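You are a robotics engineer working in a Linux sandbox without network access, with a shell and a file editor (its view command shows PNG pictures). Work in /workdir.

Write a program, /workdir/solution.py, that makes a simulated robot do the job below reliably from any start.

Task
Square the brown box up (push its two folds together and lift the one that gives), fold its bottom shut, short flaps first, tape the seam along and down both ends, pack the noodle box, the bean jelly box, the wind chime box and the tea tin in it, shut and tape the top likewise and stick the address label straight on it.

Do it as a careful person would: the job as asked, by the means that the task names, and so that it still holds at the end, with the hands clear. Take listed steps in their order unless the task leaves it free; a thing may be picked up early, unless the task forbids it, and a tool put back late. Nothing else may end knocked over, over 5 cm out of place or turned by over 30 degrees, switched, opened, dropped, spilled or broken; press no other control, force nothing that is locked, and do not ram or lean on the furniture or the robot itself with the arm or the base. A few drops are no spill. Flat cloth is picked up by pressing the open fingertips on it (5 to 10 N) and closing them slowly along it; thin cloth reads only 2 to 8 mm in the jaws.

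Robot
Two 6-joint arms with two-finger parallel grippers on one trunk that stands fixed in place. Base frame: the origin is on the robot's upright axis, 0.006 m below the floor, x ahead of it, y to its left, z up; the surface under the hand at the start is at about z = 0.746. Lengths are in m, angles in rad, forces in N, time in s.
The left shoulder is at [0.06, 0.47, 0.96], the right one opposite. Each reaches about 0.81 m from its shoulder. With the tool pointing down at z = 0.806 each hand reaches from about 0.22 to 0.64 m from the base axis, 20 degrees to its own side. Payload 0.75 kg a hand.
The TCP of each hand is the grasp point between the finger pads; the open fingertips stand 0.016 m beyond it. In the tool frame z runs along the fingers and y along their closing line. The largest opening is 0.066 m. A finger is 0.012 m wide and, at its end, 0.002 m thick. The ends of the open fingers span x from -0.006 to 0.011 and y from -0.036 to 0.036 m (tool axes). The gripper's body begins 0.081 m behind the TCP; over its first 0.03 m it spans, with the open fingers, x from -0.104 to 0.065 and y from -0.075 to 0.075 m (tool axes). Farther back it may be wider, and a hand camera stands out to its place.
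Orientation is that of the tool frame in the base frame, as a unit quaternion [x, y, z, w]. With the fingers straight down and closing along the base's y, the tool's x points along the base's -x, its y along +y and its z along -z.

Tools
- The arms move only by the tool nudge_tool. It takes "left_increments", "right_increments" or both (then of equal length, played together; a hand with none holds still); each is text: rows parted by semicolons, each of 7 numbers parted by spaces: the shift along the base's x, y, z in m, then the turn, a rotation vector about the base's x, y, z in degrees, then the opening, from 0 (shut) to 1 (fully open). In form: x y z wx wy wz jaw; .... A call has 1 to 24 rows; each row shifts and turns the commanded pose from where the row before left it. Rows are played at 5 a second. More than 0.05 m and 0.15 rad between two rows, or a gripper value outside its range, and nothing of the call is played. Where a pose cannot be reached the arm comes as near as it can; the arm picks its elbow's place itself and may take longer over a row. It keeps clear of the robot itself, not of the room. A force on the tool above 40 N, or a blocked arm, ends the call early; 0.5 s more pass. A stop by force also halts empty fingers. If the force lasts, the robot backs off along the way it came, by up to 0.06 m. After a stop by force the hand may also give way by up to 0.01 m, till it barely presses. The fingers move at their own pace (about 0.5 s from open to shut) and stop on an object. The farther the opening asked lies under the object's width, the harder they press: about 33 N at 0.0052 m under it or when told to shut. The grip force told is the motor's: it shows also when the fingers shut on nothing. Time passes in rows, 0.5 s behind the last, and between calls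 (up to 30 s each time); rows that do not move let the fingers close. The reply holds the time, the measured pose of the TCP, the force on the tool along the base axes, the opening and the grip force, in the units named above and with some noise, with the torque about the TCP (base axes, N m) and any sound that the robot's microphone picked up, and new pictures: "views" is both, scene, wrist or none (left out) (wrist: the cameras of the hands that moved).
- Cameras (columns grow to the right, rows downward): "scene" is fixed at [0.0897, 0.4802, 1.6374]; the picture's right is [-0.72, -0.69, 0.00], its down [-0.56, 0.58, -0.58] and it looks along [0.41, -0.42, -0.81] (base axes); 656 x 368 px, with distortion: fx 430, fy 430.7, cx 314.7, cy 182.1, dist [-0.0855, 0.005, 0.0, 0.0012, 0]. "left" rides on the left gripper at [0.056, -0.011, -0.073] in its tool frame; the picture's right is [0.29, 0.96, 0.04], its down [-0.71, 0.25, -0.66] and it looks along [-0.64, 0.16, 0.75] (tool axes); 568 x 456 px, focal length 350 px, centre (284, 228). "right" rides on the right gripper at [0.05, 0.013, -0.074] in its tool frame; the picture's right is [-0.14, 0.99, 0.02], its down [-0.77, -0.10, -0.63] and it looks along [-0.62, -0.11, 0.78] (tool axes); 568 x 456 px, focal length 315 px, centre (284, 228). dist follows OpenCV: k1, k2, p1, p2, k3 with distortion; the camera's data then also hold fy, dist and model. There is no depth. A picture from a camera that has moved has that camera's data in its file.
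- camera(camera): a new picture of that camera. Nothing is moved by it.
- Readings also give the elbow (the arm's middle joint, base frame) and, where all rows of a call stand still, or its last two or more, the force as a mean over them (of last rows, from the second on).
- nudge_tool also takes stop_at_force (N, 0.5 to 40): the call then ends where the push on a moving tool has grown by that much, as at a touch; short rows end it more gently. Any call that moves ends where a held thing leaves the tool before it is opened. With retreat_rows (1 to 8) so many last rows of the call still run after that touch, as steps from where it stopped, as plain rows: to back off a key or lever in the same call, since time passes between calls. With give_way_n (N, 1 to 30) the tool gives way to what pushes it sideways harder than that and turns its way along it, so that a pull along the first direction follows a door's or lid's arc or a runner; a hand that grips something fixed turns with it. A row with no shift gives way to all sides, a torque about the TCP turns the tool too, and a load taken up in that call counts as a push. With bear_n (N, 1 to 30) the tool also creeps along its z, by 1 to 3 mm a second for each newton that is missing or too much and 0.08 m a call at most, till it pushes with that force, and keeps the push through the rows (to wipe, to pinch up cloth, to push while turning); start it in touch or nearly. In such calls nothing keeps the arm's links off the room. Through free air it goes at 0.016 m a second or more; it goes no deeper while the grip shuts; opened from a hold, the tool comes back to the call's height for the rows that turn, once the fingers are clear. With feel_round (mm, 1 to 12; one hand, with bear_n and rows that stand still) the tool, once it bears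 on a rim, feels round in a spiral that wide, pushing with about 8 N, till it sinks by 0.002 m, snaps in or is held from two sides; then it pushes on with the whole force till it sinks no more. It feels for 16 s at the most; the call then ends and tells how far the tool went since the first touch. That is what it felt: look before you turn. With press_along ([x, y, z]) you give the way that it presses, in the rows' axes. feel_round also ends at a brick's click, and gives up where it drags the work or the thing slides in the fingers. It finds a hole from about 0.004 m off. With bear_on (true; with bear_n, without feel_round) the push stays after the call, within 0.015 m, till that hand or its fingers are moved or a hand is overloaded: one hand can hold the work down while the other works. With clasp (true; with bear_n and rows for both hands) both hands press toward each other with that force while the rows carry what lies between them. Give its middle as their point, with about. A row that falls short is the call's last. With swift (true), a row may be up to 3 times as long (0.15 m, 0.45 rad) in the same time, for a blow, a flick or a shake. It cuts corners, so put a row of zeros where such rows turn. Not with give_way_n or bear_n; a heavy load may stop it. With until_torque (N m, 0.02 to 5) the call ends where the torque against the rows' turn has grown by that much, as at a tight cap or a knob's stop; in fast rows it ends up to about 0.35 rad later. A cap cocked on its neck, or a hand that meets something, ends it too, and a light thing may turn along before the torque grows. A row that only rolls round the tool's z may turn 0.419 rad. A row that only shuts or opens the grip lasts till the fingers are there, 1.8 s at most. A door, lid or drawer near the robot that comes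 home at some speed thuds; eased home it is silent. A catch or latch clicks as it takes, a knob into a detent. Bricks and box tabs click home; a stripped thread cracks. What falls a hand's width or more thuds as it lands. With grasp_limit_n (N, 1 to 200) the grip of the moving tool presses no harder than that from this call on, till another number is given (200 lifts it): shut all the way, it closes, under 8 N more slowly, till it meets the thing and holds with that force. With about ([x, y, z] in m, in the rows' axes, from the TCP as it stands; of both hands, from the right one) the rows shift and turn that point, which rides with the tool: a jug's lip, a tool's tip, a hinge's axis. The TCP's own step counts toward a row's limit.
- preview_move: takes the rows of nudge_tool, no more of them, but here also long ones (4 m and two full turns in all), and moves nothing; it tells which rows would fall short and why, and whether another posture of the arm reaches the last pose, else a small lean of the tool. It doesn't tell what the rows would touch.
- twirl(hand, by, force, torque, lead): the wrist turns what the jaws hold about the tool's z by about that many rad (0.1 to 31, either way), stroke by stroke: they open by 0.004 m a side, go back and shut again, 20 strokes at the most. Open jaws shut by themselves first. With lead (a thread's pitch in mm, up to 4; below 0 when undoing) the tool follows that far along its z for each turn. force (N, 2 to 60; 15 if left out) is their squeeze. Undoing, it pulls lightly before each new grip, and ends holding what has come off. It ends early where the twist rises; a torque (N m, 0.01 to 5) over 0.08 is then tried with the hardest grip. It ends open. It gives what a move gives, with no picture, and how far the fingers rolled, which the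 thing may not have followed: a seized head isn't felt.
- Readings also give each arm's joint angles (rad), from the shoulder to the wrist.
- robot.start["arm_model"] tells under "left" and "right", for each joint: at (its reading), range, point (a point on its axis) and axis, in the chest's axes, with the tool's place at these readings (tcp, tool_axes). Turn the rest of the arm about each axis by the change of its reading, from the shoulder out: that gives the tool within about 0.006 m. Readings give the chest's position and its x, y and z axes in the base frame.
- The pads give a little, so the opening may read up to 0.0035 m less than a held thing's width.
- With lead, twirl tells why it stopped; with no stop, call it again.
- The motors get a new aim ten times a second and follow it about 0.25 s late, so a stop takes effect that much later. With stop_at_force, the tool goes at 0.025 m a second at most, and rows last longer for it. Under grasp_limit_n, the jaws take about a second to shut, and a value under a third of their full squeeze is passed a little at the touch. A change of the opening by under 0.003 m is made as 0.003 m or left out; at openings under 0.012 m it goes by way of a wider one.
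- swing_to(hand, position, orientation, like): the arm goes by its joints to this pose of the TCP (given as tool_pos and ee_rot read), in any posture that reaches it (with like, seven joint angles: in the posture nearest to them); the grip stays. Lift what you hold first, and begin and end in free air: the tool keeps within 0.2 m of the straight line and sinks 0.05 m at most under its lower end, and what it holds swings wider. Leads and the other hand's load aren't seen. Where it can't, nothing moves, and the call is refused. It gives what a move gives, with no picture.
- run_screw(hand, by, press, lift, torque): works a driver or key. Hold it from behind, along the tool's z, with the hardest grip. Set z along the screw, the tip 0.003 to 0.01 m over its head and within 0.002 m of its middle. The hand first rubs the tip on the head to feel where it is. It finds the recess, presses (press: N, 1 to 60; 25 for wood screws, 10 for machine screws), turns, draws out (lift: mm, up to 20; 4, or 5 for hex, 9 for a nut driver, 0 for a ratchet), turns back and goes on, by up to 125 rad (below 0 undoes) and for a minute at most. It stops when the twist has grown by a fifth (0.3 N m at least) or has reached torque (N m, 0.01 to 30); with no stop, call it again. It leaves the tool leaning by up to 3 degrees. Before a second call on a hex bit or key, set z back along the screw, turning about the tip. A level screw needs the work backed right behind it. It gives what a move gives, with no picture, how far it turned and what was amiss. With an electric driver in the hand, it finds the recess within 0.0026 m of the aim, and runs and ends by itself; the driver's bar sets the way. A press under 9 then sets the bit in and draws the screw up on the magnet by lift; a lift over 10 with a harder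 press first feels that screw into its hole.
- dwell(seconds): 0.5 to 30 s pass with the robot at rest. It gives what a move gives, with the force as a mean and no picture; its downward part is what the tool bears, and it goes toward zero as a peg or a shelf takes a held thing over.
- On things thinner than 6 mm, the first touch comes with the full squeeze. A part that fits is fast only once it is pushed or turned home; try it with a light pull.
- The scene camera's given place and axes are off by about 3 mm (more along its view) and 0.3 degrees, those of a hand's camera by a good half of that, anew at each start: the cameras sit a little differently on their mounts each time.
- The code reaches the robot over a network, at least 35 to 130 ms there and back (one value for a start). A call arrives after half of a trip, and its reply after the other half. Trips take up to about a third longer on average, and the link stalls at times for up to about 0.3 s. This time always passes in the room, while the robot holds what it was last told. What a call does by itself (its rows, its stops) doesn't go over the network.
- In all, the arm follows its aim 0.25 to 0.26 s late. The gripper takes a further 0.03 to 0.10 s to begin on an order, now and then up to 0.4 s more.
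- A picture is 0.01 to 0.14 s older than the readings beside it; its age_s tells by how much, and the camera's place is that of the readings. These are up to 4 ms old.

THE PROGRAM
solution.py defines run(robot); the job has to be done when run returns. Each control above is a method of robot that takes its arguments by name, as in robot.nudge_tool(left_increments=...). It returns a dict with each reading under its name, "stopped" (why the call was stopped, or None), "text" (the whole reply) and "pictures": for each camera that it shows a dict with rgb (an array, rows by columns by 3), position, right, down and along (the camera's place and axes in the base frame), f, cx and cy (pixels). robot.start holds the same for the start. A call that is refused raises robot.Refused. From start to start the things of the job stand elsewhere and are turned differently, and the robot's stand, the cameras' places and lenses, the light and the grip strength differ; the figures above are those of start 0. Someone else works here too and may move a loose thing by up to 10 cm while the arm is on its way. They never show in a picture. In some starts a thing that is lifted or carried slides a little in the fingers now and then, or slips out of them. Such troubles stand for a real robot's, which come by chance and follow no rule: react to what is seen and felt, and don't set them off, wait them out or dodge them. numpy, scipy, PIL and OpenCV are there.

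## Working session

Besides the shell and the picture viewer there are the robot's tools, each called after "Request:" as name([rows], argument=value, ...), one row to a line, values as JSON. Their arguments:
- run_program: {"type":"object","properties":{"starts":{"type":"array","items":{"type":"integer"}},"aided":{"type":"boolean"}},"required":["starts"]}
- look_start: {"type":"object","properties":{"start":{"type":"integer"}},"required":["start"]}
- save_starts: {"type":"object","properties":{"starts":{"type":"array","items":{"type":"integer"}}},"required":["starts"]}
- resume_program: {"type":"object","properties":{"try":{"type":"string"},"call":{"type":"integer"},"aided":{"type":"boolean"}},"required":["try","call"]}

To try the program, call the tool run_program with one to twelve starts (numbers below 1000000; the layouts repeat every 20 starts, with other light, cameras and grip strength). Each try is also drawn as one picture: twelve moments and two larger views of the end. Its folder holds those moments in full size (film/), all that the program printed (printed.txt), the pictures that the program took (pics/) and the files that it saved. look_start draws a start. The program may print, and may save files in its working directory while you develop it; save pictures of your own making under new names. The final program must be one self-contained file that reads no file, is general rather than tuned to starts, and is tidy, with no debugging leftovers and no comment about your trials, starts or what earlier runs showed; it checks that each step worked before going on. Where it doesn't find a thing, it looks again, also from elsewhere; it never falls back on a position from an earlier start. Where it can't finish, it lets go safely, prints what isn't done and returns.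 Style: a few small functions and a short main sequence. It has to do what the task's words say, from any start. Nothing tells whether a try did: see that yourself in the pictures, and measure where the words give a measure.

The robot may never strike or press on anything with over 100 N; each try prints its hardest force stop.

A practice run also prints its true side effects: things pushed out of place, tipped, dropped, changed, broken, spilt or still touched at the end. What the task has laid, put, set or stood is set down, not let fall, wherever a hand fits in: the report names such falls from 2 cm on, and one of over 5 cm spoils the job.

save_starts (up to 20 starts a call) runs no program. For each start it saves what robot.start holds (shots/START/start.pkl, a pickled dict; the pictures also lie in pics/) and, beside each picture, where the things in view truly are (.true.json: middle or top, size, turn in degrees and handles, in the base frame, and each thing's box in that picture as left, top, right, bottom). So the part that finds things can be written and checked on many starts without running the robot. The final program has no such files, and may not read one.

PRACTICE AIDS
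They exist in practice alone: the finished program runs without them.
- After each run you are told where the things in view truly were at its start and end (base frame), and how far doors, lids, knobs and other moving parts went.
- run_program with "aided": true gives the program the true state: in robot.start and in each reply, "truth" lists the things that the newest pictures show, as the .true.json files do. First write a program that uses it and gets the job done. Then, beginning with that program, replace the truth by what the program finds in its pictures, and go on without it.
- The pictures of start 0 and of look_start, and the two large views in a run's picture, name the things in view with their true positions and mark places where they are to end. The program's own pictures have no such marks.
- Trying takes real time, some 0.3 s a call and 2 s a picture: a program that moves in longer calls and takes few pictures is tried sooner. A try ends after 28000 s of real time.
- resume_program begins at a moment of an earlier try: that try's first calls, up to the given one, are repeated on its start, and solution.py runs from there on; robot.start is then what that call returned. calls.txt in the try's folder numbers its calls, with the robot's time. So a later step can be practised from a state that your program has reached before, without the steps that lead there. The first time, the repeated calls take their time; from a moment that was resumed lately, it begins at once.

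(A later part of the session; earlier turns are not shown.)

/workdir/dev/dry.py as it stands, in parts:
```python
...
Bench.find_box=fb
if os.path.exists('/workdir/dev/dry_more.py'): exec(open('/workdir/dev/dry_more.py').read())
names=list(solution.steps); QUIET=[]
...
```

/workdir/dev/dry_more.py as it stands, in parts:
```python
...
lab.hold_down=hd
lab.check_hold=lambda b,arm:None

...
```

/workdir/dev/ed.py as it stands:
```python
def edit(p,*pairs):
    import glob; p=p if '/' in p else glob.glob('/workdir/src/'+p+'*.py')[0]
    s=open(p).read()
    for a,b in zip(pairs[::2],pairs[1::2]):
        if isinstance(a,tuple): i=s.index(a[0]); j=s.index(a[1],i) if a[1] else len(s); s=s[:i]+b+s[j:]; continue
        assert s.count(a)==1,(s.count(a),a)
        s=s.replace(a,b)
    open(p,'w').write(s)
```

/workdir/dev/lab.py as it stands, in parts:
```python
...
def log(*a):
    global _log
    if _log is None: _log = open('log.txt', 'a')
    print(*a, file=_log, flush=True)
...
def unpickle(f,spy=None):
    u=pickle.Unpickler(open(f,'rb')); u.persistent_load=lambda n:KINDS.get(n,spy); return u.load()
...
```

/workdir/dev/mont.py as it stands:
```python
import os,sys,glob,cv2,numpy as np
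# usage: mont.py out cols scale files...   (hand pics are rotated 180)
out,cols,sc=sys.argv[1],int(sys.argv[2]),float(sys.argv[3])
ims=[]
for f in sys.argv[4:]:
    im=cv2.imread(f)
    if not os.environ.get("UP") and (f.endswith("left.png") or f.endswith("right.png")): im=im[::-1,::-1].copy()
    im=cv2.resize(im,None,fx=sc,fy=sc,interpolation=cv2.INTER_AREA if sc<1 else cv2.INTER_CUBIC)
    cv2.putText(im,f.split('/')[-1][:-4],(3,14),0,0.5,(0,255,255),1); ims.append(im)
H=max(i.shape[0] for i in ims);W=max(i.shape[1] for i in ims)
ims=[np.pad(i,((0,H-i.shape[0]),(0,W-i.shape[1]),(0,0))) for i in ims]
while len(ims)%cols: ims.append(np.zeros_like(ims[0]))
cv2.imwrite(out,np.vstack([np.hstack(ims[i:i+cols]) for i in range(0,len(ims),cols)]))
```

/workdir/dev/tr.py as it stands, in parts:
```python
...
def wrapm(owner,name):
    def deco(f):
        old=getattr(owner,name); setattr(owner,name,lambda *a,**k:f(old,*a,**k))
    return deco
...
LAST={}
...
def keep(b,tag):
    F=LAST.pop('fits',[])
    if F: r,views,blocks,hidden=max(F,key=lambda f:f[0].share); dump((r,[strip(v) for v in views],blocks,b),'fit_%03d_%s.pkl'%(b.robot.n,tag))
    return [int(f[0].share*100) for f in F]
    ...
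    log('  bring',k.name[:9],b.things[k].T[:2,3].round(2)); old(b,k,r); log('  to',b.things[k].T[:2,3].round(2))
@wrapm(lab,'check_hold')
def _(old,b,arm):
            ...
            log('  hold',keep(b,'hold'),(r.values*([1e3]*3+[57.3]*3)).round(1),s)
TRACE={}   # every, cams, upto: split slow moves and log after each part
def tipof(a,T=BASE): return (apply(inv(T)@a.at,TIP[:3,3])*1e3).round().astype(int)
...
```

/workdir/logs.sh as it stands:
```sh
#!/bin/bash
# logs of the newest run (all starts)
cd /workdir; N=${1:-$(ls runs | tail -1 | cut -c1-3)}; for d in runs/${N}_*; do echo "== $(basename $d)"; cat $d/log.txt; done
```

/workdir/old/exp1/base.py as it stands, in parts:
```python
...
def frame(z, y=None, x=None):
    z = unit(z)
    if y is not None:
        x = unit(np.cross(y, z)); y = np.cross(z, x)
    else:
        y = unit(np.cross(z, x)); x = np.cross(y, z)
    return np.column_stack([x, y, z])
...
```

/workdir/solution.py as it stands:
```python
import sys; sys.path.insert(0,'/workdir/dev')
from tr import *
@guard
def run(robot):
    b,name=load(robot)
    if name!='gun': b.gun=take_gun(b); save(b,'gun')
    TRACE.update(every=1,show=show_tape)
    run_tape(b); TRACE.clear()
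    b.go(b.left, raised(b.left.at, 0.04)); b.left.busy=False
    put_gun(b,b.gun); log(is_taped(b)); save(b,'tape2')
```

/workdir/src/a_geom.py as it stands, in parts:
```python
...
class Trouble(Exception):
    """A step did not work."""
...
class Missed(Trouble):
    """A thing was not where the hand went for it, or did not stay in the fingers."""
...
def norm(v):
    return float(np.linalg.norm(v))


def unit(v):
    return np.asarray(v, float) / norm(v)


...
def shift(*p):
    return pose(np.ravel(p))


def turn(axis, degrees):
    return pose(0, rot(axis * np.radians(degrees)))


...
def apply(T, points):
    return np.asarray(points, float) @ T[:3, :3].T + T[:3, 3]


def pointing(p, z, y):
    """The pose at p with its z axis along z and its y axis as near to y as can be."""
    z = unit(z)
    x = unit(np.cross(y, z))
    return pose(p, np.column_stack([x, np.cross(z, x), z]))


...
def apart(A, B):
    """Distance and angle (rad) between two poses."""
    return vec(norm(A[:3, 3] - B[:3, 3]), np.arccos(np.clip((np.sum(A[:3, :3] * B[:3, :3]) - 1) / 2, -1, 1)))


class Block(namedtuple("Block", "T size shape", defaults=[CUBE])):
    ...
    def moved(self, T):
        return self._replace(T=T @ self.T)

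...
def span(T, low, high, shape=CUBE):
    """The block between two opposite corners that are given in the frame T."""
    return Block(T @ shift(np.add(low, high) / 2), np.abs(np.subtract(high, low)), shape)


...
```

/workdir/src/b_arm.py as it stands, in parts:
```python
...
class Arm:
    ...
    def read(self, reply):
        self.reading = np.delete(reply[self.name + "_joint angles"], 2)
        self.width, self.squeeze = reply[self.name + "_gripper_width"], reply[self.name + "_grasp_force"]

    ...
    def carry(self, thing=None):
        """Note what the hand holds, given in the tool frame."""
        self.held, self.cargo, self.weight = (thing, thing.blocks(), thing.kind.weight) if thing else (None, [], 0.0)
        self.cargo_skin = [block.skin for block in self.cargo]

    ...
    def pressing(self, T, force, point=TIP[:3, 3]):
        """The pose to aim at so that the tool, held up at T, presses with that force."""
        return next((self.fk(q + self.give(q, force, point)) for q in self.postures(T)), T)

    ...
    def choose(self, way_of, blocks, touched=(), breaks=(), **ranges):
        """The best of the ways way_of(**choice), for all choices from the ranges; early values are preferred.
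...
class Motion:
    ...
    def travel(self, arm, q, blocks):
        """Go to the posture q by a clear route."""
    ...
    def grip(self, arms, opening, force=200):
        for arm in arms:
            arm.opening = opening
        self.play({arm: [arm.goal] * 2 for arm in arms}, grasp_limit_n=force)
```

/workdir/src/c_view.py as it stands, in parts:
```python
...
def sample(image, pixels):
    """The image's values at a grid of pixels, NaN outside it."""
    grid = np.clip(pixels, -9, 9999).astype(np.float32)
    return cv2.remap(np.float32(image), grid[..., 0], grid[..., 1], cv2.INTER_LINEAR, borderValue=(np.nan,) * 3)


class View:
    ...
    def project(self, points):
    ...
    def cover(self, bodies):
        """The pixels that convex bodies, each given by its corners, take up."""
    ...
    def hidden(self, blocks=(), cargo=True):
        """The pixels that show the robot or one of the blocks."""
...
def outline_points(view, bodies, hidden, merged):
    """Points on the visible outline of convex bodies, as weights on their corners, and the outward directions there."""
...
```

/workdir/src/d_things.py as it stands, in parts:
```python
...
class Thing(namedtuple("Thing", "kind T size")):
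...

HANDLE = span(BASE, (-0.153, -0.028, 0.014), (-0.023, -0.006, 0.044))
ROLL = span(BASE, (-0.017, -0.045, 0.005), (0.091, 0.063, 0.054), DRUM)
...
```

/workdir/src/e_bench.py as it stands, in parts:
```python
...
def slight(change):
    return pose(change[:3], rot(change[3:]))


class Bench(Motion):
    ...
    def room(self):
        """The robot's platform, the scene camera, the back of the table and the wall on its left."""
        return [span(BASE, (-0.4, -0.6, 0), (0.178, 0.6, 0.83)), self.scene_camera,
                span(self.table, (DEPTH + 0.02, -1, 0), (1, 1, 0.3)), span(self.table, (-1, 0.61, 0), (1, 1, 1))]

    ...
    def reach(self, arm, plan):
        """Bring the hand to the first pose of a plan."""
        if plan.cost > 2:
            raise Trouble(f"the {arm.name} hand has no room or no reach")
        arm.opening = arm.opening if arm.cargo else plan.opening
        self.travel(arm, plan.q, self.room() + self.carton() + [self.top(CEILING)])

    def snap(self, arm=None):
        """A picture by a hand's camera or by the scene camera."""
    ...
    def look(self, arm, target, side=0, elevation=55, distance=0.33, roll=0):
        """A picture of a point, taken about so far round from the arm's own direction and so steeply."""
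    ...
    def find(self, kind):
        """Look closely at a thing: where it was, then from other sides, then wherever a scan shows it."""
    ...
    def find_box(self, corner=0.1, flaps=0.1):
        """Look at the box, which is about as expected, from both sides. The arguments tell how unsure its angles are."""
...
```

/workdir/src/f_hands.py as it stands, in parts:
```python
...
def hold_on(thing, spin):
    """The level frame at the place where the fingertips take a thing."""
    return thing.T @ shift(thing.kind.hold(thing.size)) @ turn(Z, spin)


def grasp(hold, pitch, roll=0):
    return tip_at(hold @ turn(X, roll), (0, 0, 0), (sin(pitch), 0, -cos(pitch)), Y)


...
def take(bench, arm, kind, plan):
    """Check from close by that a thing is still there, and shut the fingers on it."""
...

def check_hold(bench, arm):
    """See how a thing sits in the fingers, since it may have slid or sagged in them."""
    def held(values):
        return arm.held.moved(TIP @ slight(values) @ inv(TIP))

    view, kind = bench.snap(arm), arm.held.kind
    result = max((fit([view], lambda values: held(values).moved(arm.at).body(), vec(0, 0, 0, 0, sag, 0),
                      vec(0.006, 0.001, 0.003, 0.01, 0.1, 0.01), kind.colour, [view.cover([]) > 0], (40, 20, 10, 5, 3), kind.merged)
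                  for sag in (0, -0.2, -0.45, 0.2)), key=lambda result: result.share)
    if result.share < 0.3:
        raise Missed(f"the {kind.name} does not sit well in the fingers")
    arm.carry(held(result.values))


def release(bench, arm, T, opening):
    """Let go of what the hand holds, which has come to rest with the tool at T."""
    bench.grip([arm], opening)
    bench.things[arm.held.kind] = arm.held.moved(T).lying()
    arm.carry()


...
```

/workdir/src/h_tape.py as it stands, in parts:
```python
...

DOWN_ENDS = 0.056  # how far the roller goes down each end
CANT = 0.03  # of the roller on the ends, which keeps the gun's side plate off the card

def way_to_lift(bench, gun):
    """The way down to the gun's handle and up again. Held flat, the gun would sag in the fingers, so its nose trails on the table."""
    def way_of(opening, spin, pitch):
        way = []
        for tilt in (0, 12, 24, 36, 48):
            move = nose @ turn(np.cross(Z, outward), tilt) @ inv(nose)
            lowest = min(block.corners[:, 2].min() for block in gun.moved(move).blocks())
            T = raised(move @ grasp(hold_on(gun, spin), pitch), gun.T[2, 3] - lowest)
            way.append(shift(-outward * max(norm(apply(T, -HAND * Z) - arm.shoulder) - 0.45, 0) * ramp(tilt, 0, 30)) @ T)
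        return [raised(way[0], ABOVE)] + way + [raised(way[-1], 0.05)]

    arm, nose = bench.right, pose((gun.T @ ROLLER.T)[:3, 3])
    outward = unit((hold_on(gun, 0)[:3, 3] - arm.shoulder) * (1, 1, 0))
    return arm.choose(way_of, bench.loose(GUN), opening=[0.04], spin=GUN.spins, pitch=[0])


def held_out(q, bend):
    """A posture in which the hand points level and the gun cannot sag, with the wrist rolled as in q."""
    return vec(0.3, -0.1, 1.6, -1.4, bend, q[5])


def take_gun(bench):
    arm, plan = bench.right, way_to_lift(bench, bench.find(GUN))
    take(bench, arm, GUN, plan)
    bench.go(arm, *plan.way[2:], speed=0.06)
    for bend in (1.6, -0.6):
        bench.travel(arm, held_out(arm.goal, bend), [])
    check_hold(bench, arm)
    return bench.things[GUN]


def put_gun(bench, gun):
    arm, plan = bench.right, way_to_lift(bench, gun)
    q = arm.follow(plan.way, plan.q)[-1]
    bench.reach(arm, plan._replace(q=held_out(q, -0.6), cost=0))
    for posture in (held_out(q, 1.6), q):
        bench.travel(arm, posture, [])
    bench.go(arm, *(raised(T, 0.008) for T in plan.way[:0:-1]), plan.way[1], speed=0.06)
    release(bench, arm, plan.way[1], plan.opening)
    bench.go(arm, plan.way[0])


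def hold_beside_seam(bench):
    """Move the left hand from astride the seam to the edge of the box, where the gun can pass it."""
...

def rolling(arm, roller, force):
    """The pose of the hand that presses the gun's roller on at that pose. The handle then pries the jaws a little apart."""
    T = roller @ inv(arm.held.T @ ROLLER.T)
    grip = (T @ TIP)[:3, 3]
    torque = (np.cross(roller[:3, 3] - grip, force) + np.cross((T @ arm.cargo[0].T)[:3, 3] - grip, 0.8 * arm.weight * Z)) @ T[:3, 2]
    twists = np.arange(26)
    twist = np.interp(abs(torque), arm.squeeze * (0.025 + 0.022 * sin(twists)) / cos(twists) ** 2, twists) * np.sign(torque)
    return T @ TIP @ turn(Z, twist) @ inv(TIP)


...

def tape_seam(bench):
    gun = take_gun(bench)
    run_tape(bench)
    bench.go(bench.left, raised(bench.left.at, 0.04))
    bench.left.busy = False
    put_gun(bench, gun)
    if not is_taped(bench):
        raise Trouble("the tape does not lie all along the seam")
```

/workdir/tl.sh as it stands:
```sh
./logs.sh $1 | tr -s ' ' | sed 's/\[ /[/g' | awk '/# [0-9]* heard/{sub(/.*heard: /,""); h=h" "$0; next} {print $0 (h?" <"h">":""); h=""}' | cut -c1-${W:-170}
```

View /workdir/tmp/a.png

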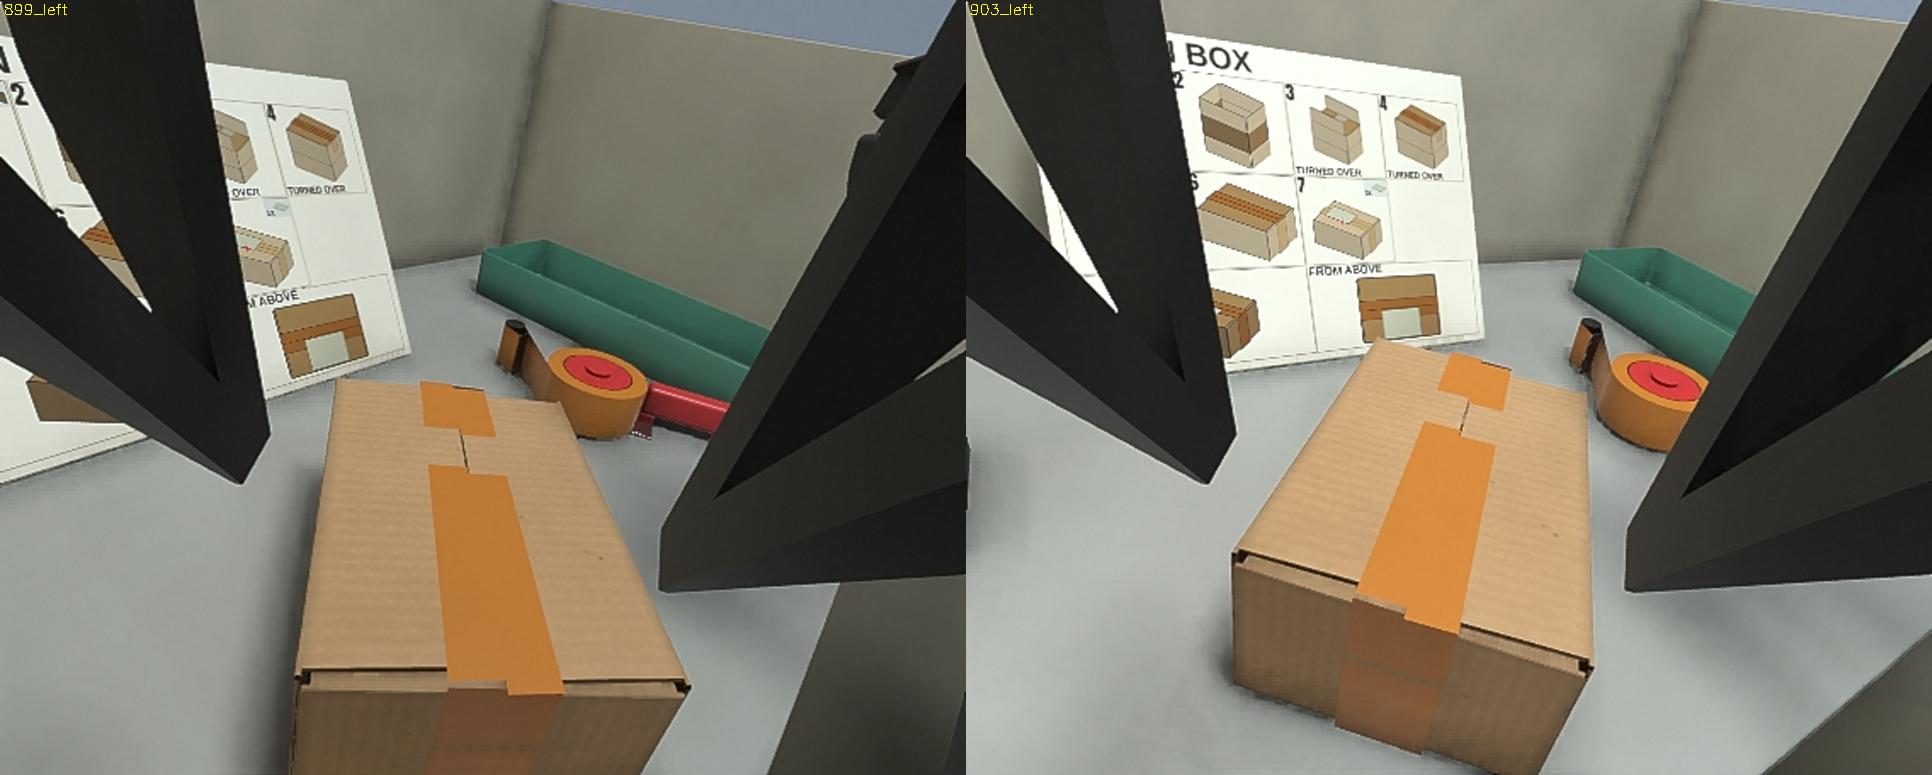

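```bash
cd /workdir && ls runs/105_start19/pics | tail -6; ls runs/*/fit_*_hold.pkl | wc -l; cat > tmp/h.py <<'E'
import sys; sys.path.insert(0,'/workdir/dev')
from tr import *
import glob
ims=[]
for f in sorted(glob.glob('/workdir/runs/10[45]*/fit_*_hold.pkl')):
    r,views,blocks,b=unpickle(f); v=views[0]; im=cv2.resize(v.raw[...,::-1],None,fx=1.15,fy=1.15)
    w,n=outline_points(v,[k.corners for k in blocks],v.cover([])>0,True)
    for p in v.project(w@np.vstack([k.corners for k in blocks])): cv2.circle(im,tuple(np.int32(p*1.15)),1,(0,255,0),-1)
    m=cv2.resize(np.uint8(v.hidden(cargo=False)),None,fx=1.15,fy=1.15); cv2.drawContours(im,cv2.findContours(m,0,1)[0],-1,(255,100,0))
    ims.append(im)
cv2.imwrite('/workdir/tmp/a.png',np.vstack([np.hstack(ims[:3]),np.hstack(ims[3:6])]))
E
python3 tmp/h.py
```

```text
886_scene.json
886_scene.png
889_scene.json
889_scene.png
892_scene.json
892_scene.png
23
```

View /workdir/tmp/a.png

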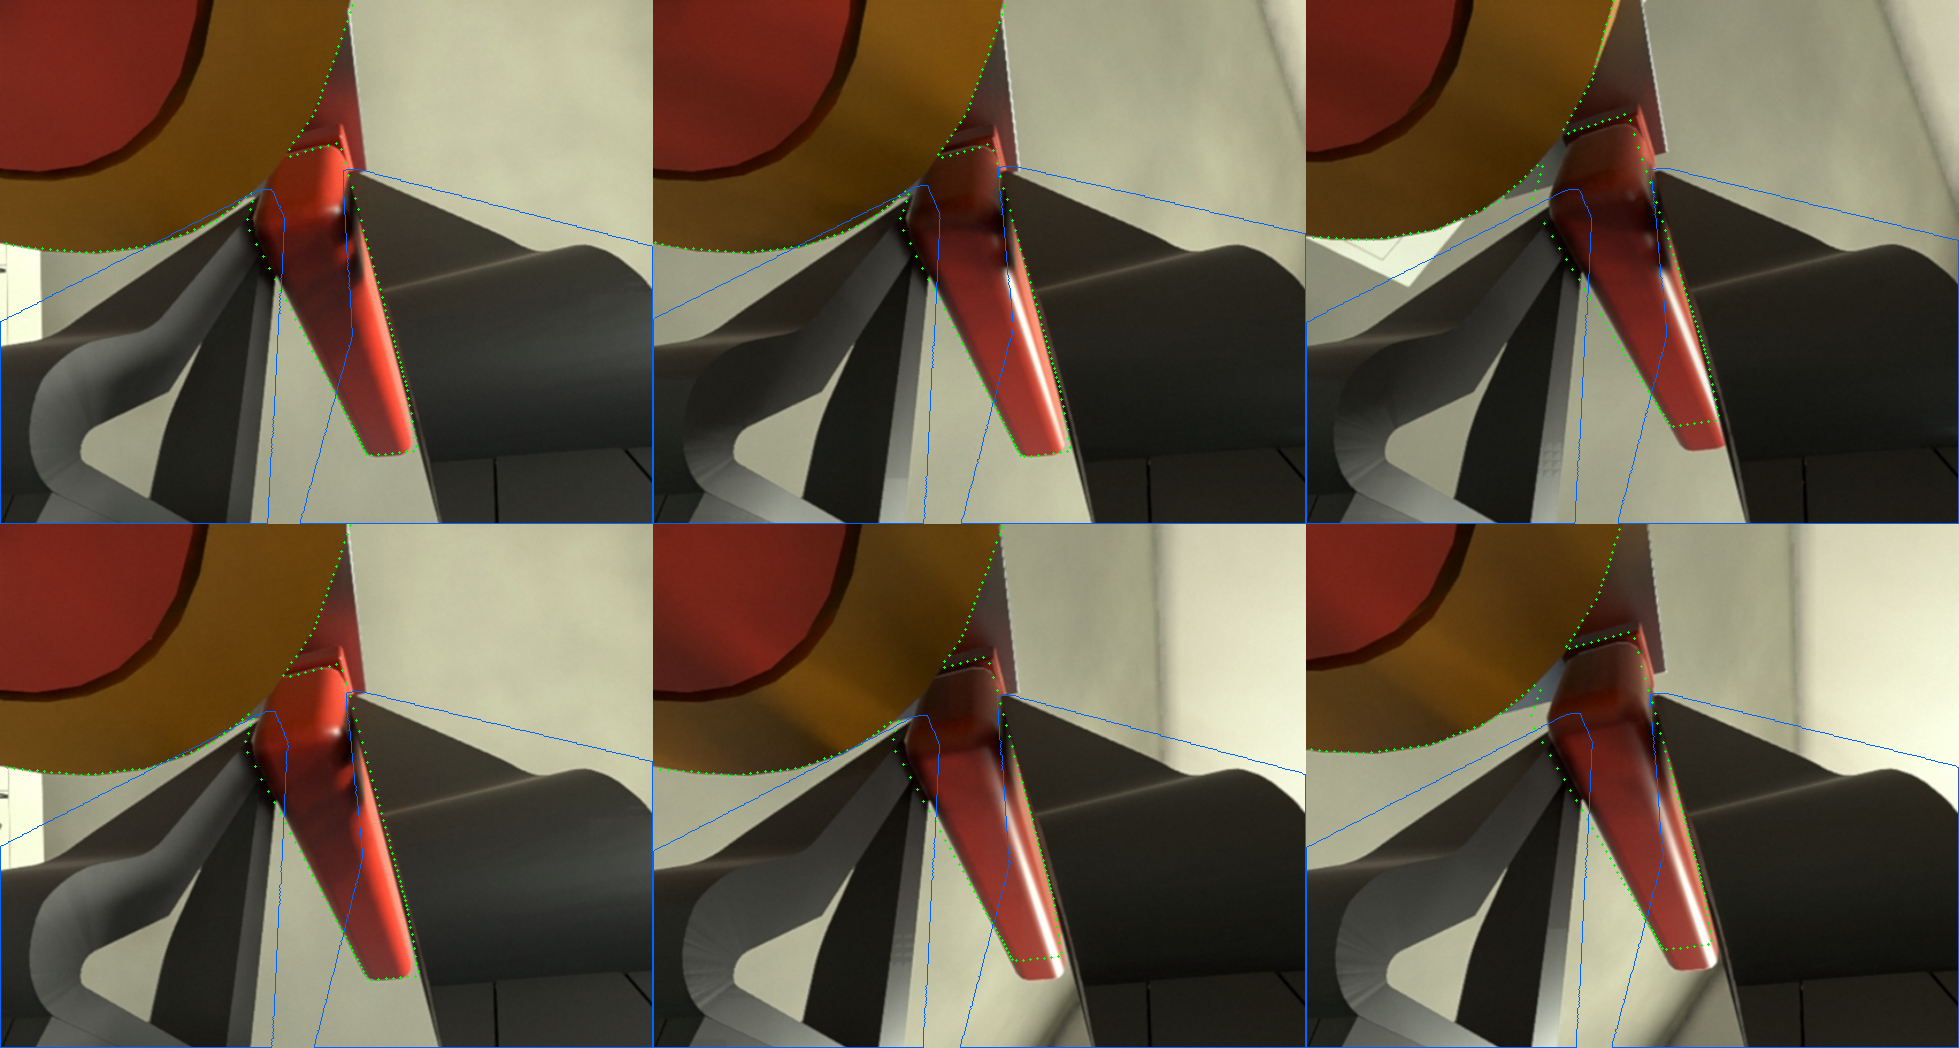

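```bash
cd /workdir && cat > tmp/h.py <<'E'
import sys; sys.path.insert(0,'/workdir/dev')
from tr import *
import glob
ims=[]
NOM=Thing(GUN,BASE,GUN.size).moved(inv(grasp(hold_on(Thing(GUN,BASE,GUN.size),180),0)))
s=float(sys.argv[1])
H=HANDLE._replace(size=HANDLE.size-(s,2*s,2*s))
NECK=span(BASE,(-.04,-.04,0),(-.018,0,.045))
for f in sorted(glob.glob('/workdir/runs/*/fit_*_hold.pkl')):
    r,views,blocks,b=unpickle(f); v=views[0]; arm=b.right
    body=lambda x:[k.moved(arm.at@TIP@slight(x)@inv(TIP)@NOM.T) for k in (ROLL,H)]
    mask=v.cover([NECK.moved(arm.at@NOM.T).corners])>0
    R=[lab.fit([v],body,vec(0,0,0,0,sag,0),vec(.006,.001,.002,.01,.1,.02),GUN.colour,[mask],(40,20,10,5,3)) for sag in (0,-.2,-.45)]
    r=max(R,key=lambda r:r.share); print(f[14:17],f[-12:-9],[int(r.share*100) for r in R],(r.values*([1e3]*3+[57.3]*3)).round(1),[round(r.values[4]*57.3,1) for r in R])
    blocks=body(r.values); im=cv2.resize(v.raw[...,::-1],None,fx=.58,fy=.58)
    w,n=outline_points(v,[k.corners for k in blocks],mask,True)
    for p in v.project(w@np.vstack([k.corners for k in blocks])): cv2.circle(im,tuple(np.int32(p*.58)),1,(0,255,0),-1)
    ims.append(im)
ims.append(im*0)
cv2.imwrite('/workdir/tmp/a.png',np.vstack([np.hstack(ims[i:i+6]) for i in range(0,24,6)]))
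E
python3 tmp/h.py .0013 | sed 's/np.float64//g'
```

```text
081 314 [23, 62, 63] [ -2.7  -1.9   0.4   0.3 -28.3   0.8] [(-5.2), (-28.0), (-28.3)]
085 310 [77, 77, 23] [ 0.4 -0.1 -0.3 -0.8 -0.7 -0.2] [(-0.7), (-0.7), (-15.0)]
087 315 [81, 78, 26] [ 0.5 -0.1 -0.5 -0.7 -0.5 -0.3] [(-0.5), (-0.6), (-23.9)]
089 315 [80, 78, 17] [ 0.1  0.9  0.1 -0.8 -0.6 -0.4] [(-0.6), (-0.6), (-22.5)]
089 344 [78, 79, 28] [ 7.6 -0.2  0.6  0.3 -0.8 -0.8] [(-0.8), (-0.8), (-13.3)]
090 315 [80, 80, 25] [ 0.8  0.4  0.2 -0.7 -0.5 -0.3] [(-0.5), (-0.5), (-24.4)]
091 315 [80, 78, 17] [ 0.1  0.9  0.1 -0.8 -0.6 -0.4] [(-0.6), (-0.6), (-22.5)]
091 341 [76, 78, 37] [ 7.2 -0.8  0.3  0.4 -0.8 -0.8] [(-0.7), (-0.8), (-12.1)]
100 714 [65, 61, 19] [-0.1 -0.4 -0.8 -0.3 -0.2 -0.3] [(-0.2), (-0.3), (-22.8)]
100 718 [77, 77, 13] [ 1.3  0.2 -1.5 -0.8  0.3 -0.3] [(0.3), (0.2), (-25.4)]
100 723 [79, 79, 11] [ 6.8 -0.6 -0.3  0.3  0.4 -1. ] [(0.4), (0.4), (-20.1)]
102 714 [72, 73, 19] [ 0.4 -0.1 -1.2 -0.6  0.1 -0.3] [(0.2), (0.1), (-16.7)]
102 718 [82, 82, 13] [ 1.2  0.1 -1.3 -0.7  0.3 -0.4] [(0.3), (0.3), (-23.8)]
102 744 [78, 78, 9] [ 7.  -0.8 -0.4  0.3  0.5 -1. ] [(0.5), (0.4), (-18.8)]
103 714 [69, 69, 15] [ 0.8 -0.  -1.5 -0.6  0.4 -0.2] [(0.4), (0.3), (-22.5)]
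103 718 [75, 79, 14] [ 1.9  0.3 -1.8 -0.8  0.5 -0.3] [(0.5), (0.5), (-24.2)]
103 744 [79, 79, 12] [ 6.7 -0.4 -0.3  0.2 -0.1 -1.1] [(-0.1), (-0.2), (-19.5)]
104 714 [72, 70, 20] [ 0.7  0.4 -0.8 -0.6  0.1 -0.3] [(0.1), (-0.0), (-22.2)]
104 718 [77, 76, 13] [ 0.9 -0.1 -1.9 -0.7  0.4 -0.1] [(0.4), (0.3), (-24.2)]
104 744 [69, 70, 15] [ 7.4 -1.5  0.   0.2  2.6 -1.9] [(3.9), (2.6), (-27.7)]
105 714 [72, 60, 17] [ 1.8 -0.3 -1.6 -0.7  0.4 -0.2] [(0.4), (-1.2), (-21.8)]
105 719 [82, 83, 14] [ 2.5  0.3 -1.4 -0.6  0.3 -0.3] [(0.4), (0.3), (-22.0)]
105 760 [79, 78, 23] [ 8.1 -0.5 -0.8  0.2  0.9 -0.7] [(0.9), (0.8), (-15.1)]
```

View /workdir/tmp/a.png

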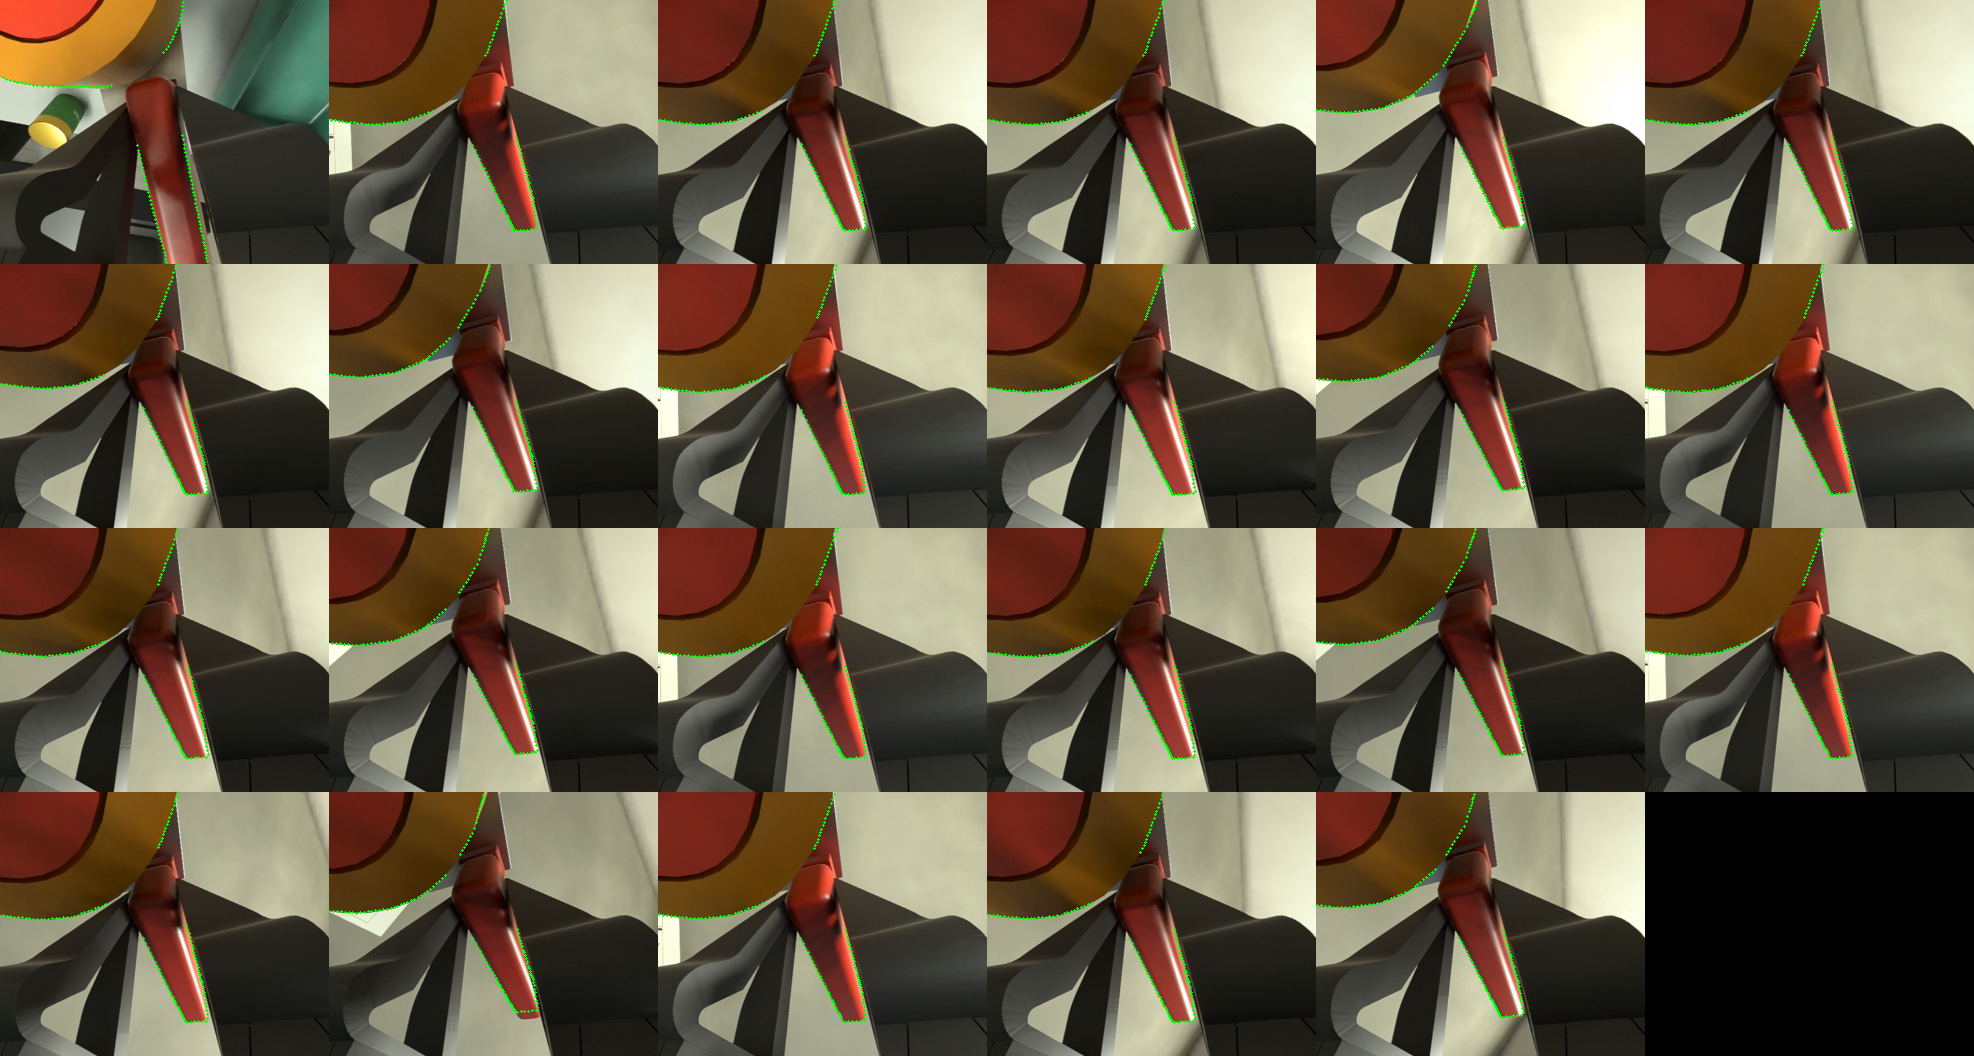

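```bash
cd /workdir
python3 - <<'E'
import sys; sys.path.insert(0,'dev')
from ed import edit
edit('d','HANDLE = span(BASE, (-0.153, -0.028, 0.014), (-0.023, -0.006, 0.044))','HANDLE = span(BASE, (-0.1524, -0.0267, 0.0153), (-0.0236, -0.0073, 0.0427))')
edit('f',('def check_hold','def release'),'')
edit('h',('DOWN_ENDS =','def way_to_lift'),'''DOWN_ENDS = 0.049  # how far the roller goes down each end
CANT = 0.035  # of the roller on the ends, which keeps the gun's side plate off the card


''',
('def take_gun','def put_gun'),'''def check_gun(bench):
    """See how the gun sits in the fingers, since it may have slid or sagged in them."""
    def held(values):
        return gun.moved(TIP @ slight(values) @ inv(grasp(hold_on(gun, 180), 0) @ TIP))

    arm, gun, view = bench.right, bench.things[GUN], bench.snap(bench.right)
    neck = view.cover([span(arm.at @ TIP, (-0.007, -0.02, -0.024), (0.015, 0.02, 0.021)).corners]) > 0
    result = max((fit([view], lambda values: held(values).moved(arm.at).body(), vec(0.003, 0, 0, 0, sag, 0),
                      vec(0.008, 0.001, 0.002, 0.01, 0.1, 0.03), GUN.colour, [neck], (40, 20, 10, 5, 3))
                  for sag in (0, -0.2, -0.45)), key=lambda result: result.share)
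    if result.share < 0.4:
        raise Missed("the tape gun does not sit well in the fingers")
    arm.carry(held(result.values * (1, 0, 1, 0, 1, 0)))


def take_gun(bench):
    arm, plan = bench.right, way_to_lift(bench, bench.find(GUN))
    take(bench, arm, GUN, plan)
    bench.go(arm, *plan.way[2:], speed=0.06)
    for bend in (1.6, -0.6):
        bench.travel(arm, held_out(arm.goal, bend), [])
    check_gun(bench)
    return bench.things[GUN]


''',
('def rolling','def tape_seam'),'''def twist_under(torque, squeeze):
    """How far the gun's handle turns between the fingers, which it pries apart."""
    twists = np.arange(20)
    return np.interp(torque, squeeze * (0.025 + 0.022 * sin(twists)) / cos(twists) ** 2, twists)


def run_tape(bench):
    """Roll the tape up the far end, along the seam and down the near end, and part it there."""
    def on_box(x, z, side, lean, force, gap=0.0):
        """The tool pose, the push and the roller's place in the tool frame. The side is 0 on the far end and 90 on top."""
        outward = vec(cos(side), 0, sin(side))
        middle = vec(x, 0, TOP + z) + (ROLLER.size[0] / 2 + gap) * outward
        roller = box.T @ pointing(middle, -Y - CANT * cos(side) * X, X) @ turn(Z, lean)
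        twist = twist_under(0.172 * force * (side == 0), arm.squeeze)
        T = roller @ inv(arm.held.T @ ROLLER.T) @ TIP @ turn(Z, twist) @ inv(TIP)
        return T, -force * box.T[:3, :3] @ outward, (inv(T) @ roller)[:3, 3]

    def roll(stages):
        """Go through the stages, and lead on where the tape's drag keeps the roller from the last one."""
        (T, _, point), (before, _, start) = on_box(*stages[-1]), on_box(*stages[-2])
        ahead, lead = unit(apply(T, point) - apply(before, start)), 0.0
        while lead < 0.025:
            bench.go(arm, *(shift(lead * ahead) @ arm.pressing(*on_box(*stage)) for stage in stages), speed=0.03)
            lag = (apply(T, point) - apply(arm.at, point)) @ ahead
            if lag < 0.005:
                return
            lead, stages = lead + lag, stages[-1:]
        raise Trouble("the tape gun is stuck")

    def up(lean):
        return [[(END, 0.05, 0, lean, 0, 0.03), (END, -DOWN_ENDS, 0, lean, 0, 0.02), (END, -DOWN_ENDS, 0, lean, 0, 0.008)],
                [(END, z, 0, lean, 4.5) for z in np.linspace(-DOWN_ENDS, -0.005, 3)],
                [(END, 0, 0, lean, 0), (END, 0.022, 0, lean, 0)]]

    arm, box = bench.right, bench.box
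    onto = [[(END, 0, 90, 2, 0, 0.005), (END - 0.007, 0, 90, 2, 0, 0.005)], [(END - 0.007, 0, 90, 2, 9), (0.075, 0, 90, 0, 11)]]
    along = [[(0.03, 0, 90, 3, 11), (-0.03, 0, 90, 12, 11), (-0.075, 0, 90, 24, 10), (0.006 - END, 0, 90, 36, 8)],
             [(0.002 - END, 0, 90, 45, 1), (-END, 0, 135, 52, 0, 0.005), (-END, -0.019, 180, 57, 0, 0.006)],
             [(-END, -0.019, 180, 57, 7), (-END, -DOWN_ENDS, 180, 52, 7)],
             [(-END, -DOWN_ENDS, 180, 50, 0), (-END, -0.04, 180, 42, 0, 0.02), (-END, 0.07, 180, 30, 0, 0.05)]]
    bench.grip([arm], 0, 24)
    plan = arm.choose(lambda opening, lean: [arm.pressing(*on_box(*stage)) for stage in sum(up(lean) + onto + along, [])],
                      bench.room(), opening=[0], lean=(-3, -10, -20))
    bench.reach(arm, plan)
    for part in (up(plan.choice["lean"]), onto):
        check_gun(bench)
        for stages in part:
            roll(stages)
        bench.grip([arm], 0)
    hold_beside_seam(bench)
    for stages in along:
        roll(stages)


def is_taped(bench):
    """Whether tape is seen all along the seam and well down both ends."""
    def share(views, points):
        grid = apply(box.T, [points + y * Y for y in (-0.045, -0.008, 0.008, 0.045)])
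        colours = np.log([sample(np.where(view.hidden()[..., None], np.nan, cv2.blur(view.rgb, (3, 3))), view.project(grid)) + 9
                          for view in views])
        contrast = np.linalg.norm(colours[:, [1, 2]].mean(1) - colours[:, [0, 3]].mean(1), axis=2)
        print(np.fmax.reduce(contrast).round(2))
        return np.mean(np.fmax.reduce(contrast) > 0.09)

    box, shares, views = bench.find_box(), [], []
    for arm, side in zip(bench.arms, (-20, 55)):
        end = vec(arm.sign * END, 0, TOP)
        views.append(bench.look(arm, apply(box.T, end * 0.6), side, 40, 0.32))
        shares.append(share(views[-1:], np.linspace(end - 0.014 * Z, end - 0.04 * Z, 8)))
    return min(*shares, share(views, np.linspace((-0.105, 0, TOP), (0.105, 0, TOP), 22))) > 0.93


''')
edit('/workdir/dev/tr.py',("@wrapm(lab,'check_hold')",'TRACE={}'),'''@wrapm(lab,'check_gun')
def _(old,b):
    LAST.pop('fits',0)
    try: old(b)
    finally:
        if 'fits' in LAST:
            r=max((f[0] for f in LAST['fits']),key=lambda r:r.share); log('  hold',keep(b,'hold'),(r.values*([1e3]*3+[57.3]*3)).round(1))
''')
edit('/workdir/dev/dry_more.py','lab.check_hold=lambda b,arm:None','lab.check_gun=lambda b:None')
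E
cat > tmp/t.py <<'E'
import sys; sys.path.insert(0,'/workdir/dev')
from lab import *
f='ckpt/'+open('ckpt/index.txt').read().split()[-1]+'.pkl'; b,*_=unpickle(f); arm=b.right; box=b.box
roller=box.T@pointing((END+.012,0,0),-Y,X); T=roller@inv(arm.held.T@ROLLER.T)@TIP@turn(Z,15)@inv(TIP)
print((inv(box.T)@T@arm.held.T@ROLLER.T)[:3,3])
E
python3 tmp/t.py
```

```text
[ 0.087 -0.     0.014]
```

```bash
cd /workdir && sed -i 's/every=1,/every=9,/' solution.py
```

```text
(no output)
```

Request:
resume_program(try="105_start19", call=715, aided=true)

```text
start 19: the program ran to its end; ended at 1228 s after 76 calls; force stops 0; side effects: none; picture: runs/106_start19/film.png
truly, at the start (base frame, m): brown box middle [0.409, 0.058, 0.737], turned -84.0 degrees; noodle box middle [0.474, 0.418, 0.751], turned 100.0 degrees; brown box inside top [0.365, 0.054, 0.819], turned -84.0 degrees; bean jelly box middle [0.222, 0.46, 0.75], turned -173.0 degrees; wind chime box middle [0.298, 0.264, 0.762], turned -18.0 degrees; tea tin middle [0.319, -0.286, 0.77], turned -88.0 degrees; address label middle [0.536, 0.302, 0.81], turned -84.0 degrees; brown box back bottom flap middle [0.334, -0.11, 0.746], turned to 0.0 degrees (shut 90.0, open 0.0); brown box front bottom flap middle [0.318, 0.049, 0.737], turned to 0.0 degrees (shut 90.0, open 0.0); brown box back wall middle [0.425, -0.101, 0.746], turned to 178.0 degrees (shut 90.0, open 0.0); brown box left bottom flap middle [0.319, 0.085, 0.744], turned to 0.0 degrees (shut 90.0, open 0.0); brown box left wall middle [0.406, 0.093, 0.744], turned to 2.0 degrees (shut 90.0, open 0.0); brown box back top flap middle [0.516, -0.092, 0.746], turned to 0.0 degrees (shut 90.0, open 0.0); brown box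 front top flap middle [0.5, 0.067, 0.737], turned to 0.0 degrees (shut 90.0, open 0.0); brown box left top flap middle [0.493, 0.102, 0.744], turned to 0.0 degrees (shut 90.0, open 0.0); label feeder middle [0.562, 0.304, 0.773], turned -84.0 degrees
truly, at the end (base frame, m): brown box middle [0.482, 0.038, 0.787], turned -36.0 degrees; address label middle [0.536, 0.302, 0.81], turned -84.0 degrees; brown box right top flap middle [0.494, -0.07, 0.834], turned to 90.0 degrees (shut 90.0, open 0.0); brown box left top flap middle [0.369, 0.018, 0.834], turned to 90.0 degrees (shut 90.0, open 0.0); brown box back top flap middle [0.405, -0.057, 0.838], turned to 90.2 degrees (shut 90.0, open 0.0); brown box left wall middle [0.337, 0.043, 0.787], turned to 92.1 degrees (shut 90.0, open 0.0); brown box right wall middle [0.526, -0.095, 0.787], turned to 92.1 degrees (shut 90.0, open 0.0); red tape gun middle [0.519, -0.353, 0.764], turned 31.0 degrees; brown box back wall middle [0.381, -0.09, 0.787], turned to 87.9 degrees (shut 90.0, open 0.0); brown box front top flap middle [0.458, 0.005, 0.838], turned to 90.2 degrees (shut 90.0, open 0.0); box leaflet middle [0.802, -0.014, 0.868], turned -84.0 degrees; recycling crate middle [0.636, -0.563, 0.769], turned -84.0 degrees; label feeder middle [0.562, 0.304, 0.773], turned -84.0 degrees
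truly, parts that move: brown box back bottom flap turns from 90 (shut) to 0 (open) degrees: 0 at the start, 0 to 0 on the way, 0 at the end; brown box front bottom flap turns from 90 (shut) to 0 (open) degrees: 0 at the start, 0 to 0 on the way, 0 at the end; brown box back wall turns from 90 (shut) to 0 (open) degrees: 178 at the start, 87.9 to 178 on the way, 87.9 at the end; brown box left bottom flap turns from 90 (shut) to 0 (open) degrees: 0 at the start, 0 to 0 on the way, 0 at the end; brown box left wall turns from 90 (shut) to 0 (open) degrees: 2 at the start, 2 to 92.1 on the way, 92.1 at the end; brown box back top flap turns from 90 (shut) to 0 (open) degrees: 0 at the start, 0 to 90.3 on the way, 90.2 at the end; brown box front top flap turns from 90 (shut) to 0 (open) degrees: 0 at the start, 0 to 90.3 on the way, 90.2 at the end; brown box left top flap turns from 90 (shut) to 0 (open) degrees: 0 at the start, 0 to 90 on the way, 90 at the end
```

```bash
cd /workdir && ./tl.sh; d=$(ls -d runs/* | tail -1); python3 dev/mont.py tmp/a.png 2 1.4 $(ls $d/pics/*left.png | tail -1) $(ls $d/pics/*right.png | tail -1)
```

```text
== 106_start19
 plan right 0.03 open=0 lean=-3 
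 hold [82, 13, 13] [2. 0.1 -1.5 -0.7 0.4 -0.3]
 3/3 #722 rol [140 2 -45] mod [-2 -1 -2] slid [0 0 -2] tw 1 dr 1 tilt 90 w 21.8 tq 0.02 box [-5 7]
 3/3 #725 rol [134 3 -9] mod [-56 0 25] slid [4 2 -2] tw 19 dr 0 tilt 89 w 27.0 tq -0.95 box [-5 7] < rip, rip>
 2/2 #728 rol [135 1 15] mod [-3 0 6] slid [8 0 -1] tw 1 dr 1 tilt 89 w 21.8 tq 0.13 box [-5 7]
 hold [75, 76, 23] [8.8 -0.7 -1. 0.1 0.3 -0.7]
 2/2 #734 rol [117 4 18] mod [-4 -2 -1] slid [8 0 -2] tw 1 dr 0 tilt 89 w 21.8 tq -0.01 box [-5 7]
 2/2 #737 rol [85 -1 9] mod [-5 0 -1] slid [7 1 -1] tw 1 dr 1 tilt 89 w 21.8 tq 0.04 box [-5 7] < rip, rip>
 1/1 #741 rol [85 -1 9] mod [-5 0 -1] slid [7 1 -1] tw 1 dr 1 tilt 89 w 21.8 tq 0.07 box [-5 7]
 1/1 #745 rol [81 0 10] mod [-1 0 -2] slid [7 0 -1] tw 0 dr 1 tilt 89 w 21.8 tq 0.07 box [-5 7]
 > hold [0.001 -0.001 -0. ]
 4/4 #750 rol [-109 0 10] mod [-4 -1 -2] slid [8 1 3] tw 1 dr 0 tilt 89 w 21.8 tq -0.38 box [-5 7] < rip, rip rip, rip rip, rip>
 3/3 #753 rol [-135 0 -16] mod [-2 1 -1] slid [9 1 4] tw 0 dr 0 tilt 90 w 21.8 tq 0.37 box [-5 7]
 2/2 #756 rol [-129 -1 -62] mod [20 2 19] slid [11 -1 3] tw -9 dr 1 tilt 89 w 24.0 tq 0.66 box [-5 7] < rip>
 1/1 #759 rol [-130 -1 -67] mod [21 4 20] slid [11 0 3] tw -9 dr 1 tilt 90 w 24.0 tq 0.66 box [-5 7]
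 3/3 #763 rol [-206 -2 62] mod [28 4 9] slid [10 -1 4] tw -9 dr 1 tilt 89 w 24.1 tq 0.02 box [-5 7] < snap>
 box [85] moved [1. -0.] 0 c=87 [90 90 90 90] err [6. -6. 3.] -0.7 c=92 b[90 90 90 90] t[90 90 90 90]
 > [0.21 0.22 0.2 0.19 0.2 0.19 0.18 0.17]
 > [0.38 0.35 0.37 0.36 0.36 0.38 0.38 0.35]
 > [0.62 0.61 0.63 0.64 0.6 0.62 0.64 0.62 0.63 0.65 0.66 0.66 0.68 0.69 0.71 0.71 0.72 0.74 0.73 0.75 0.74 0.78]
True
CKPT tape2 106_start19 791 t=1228
```

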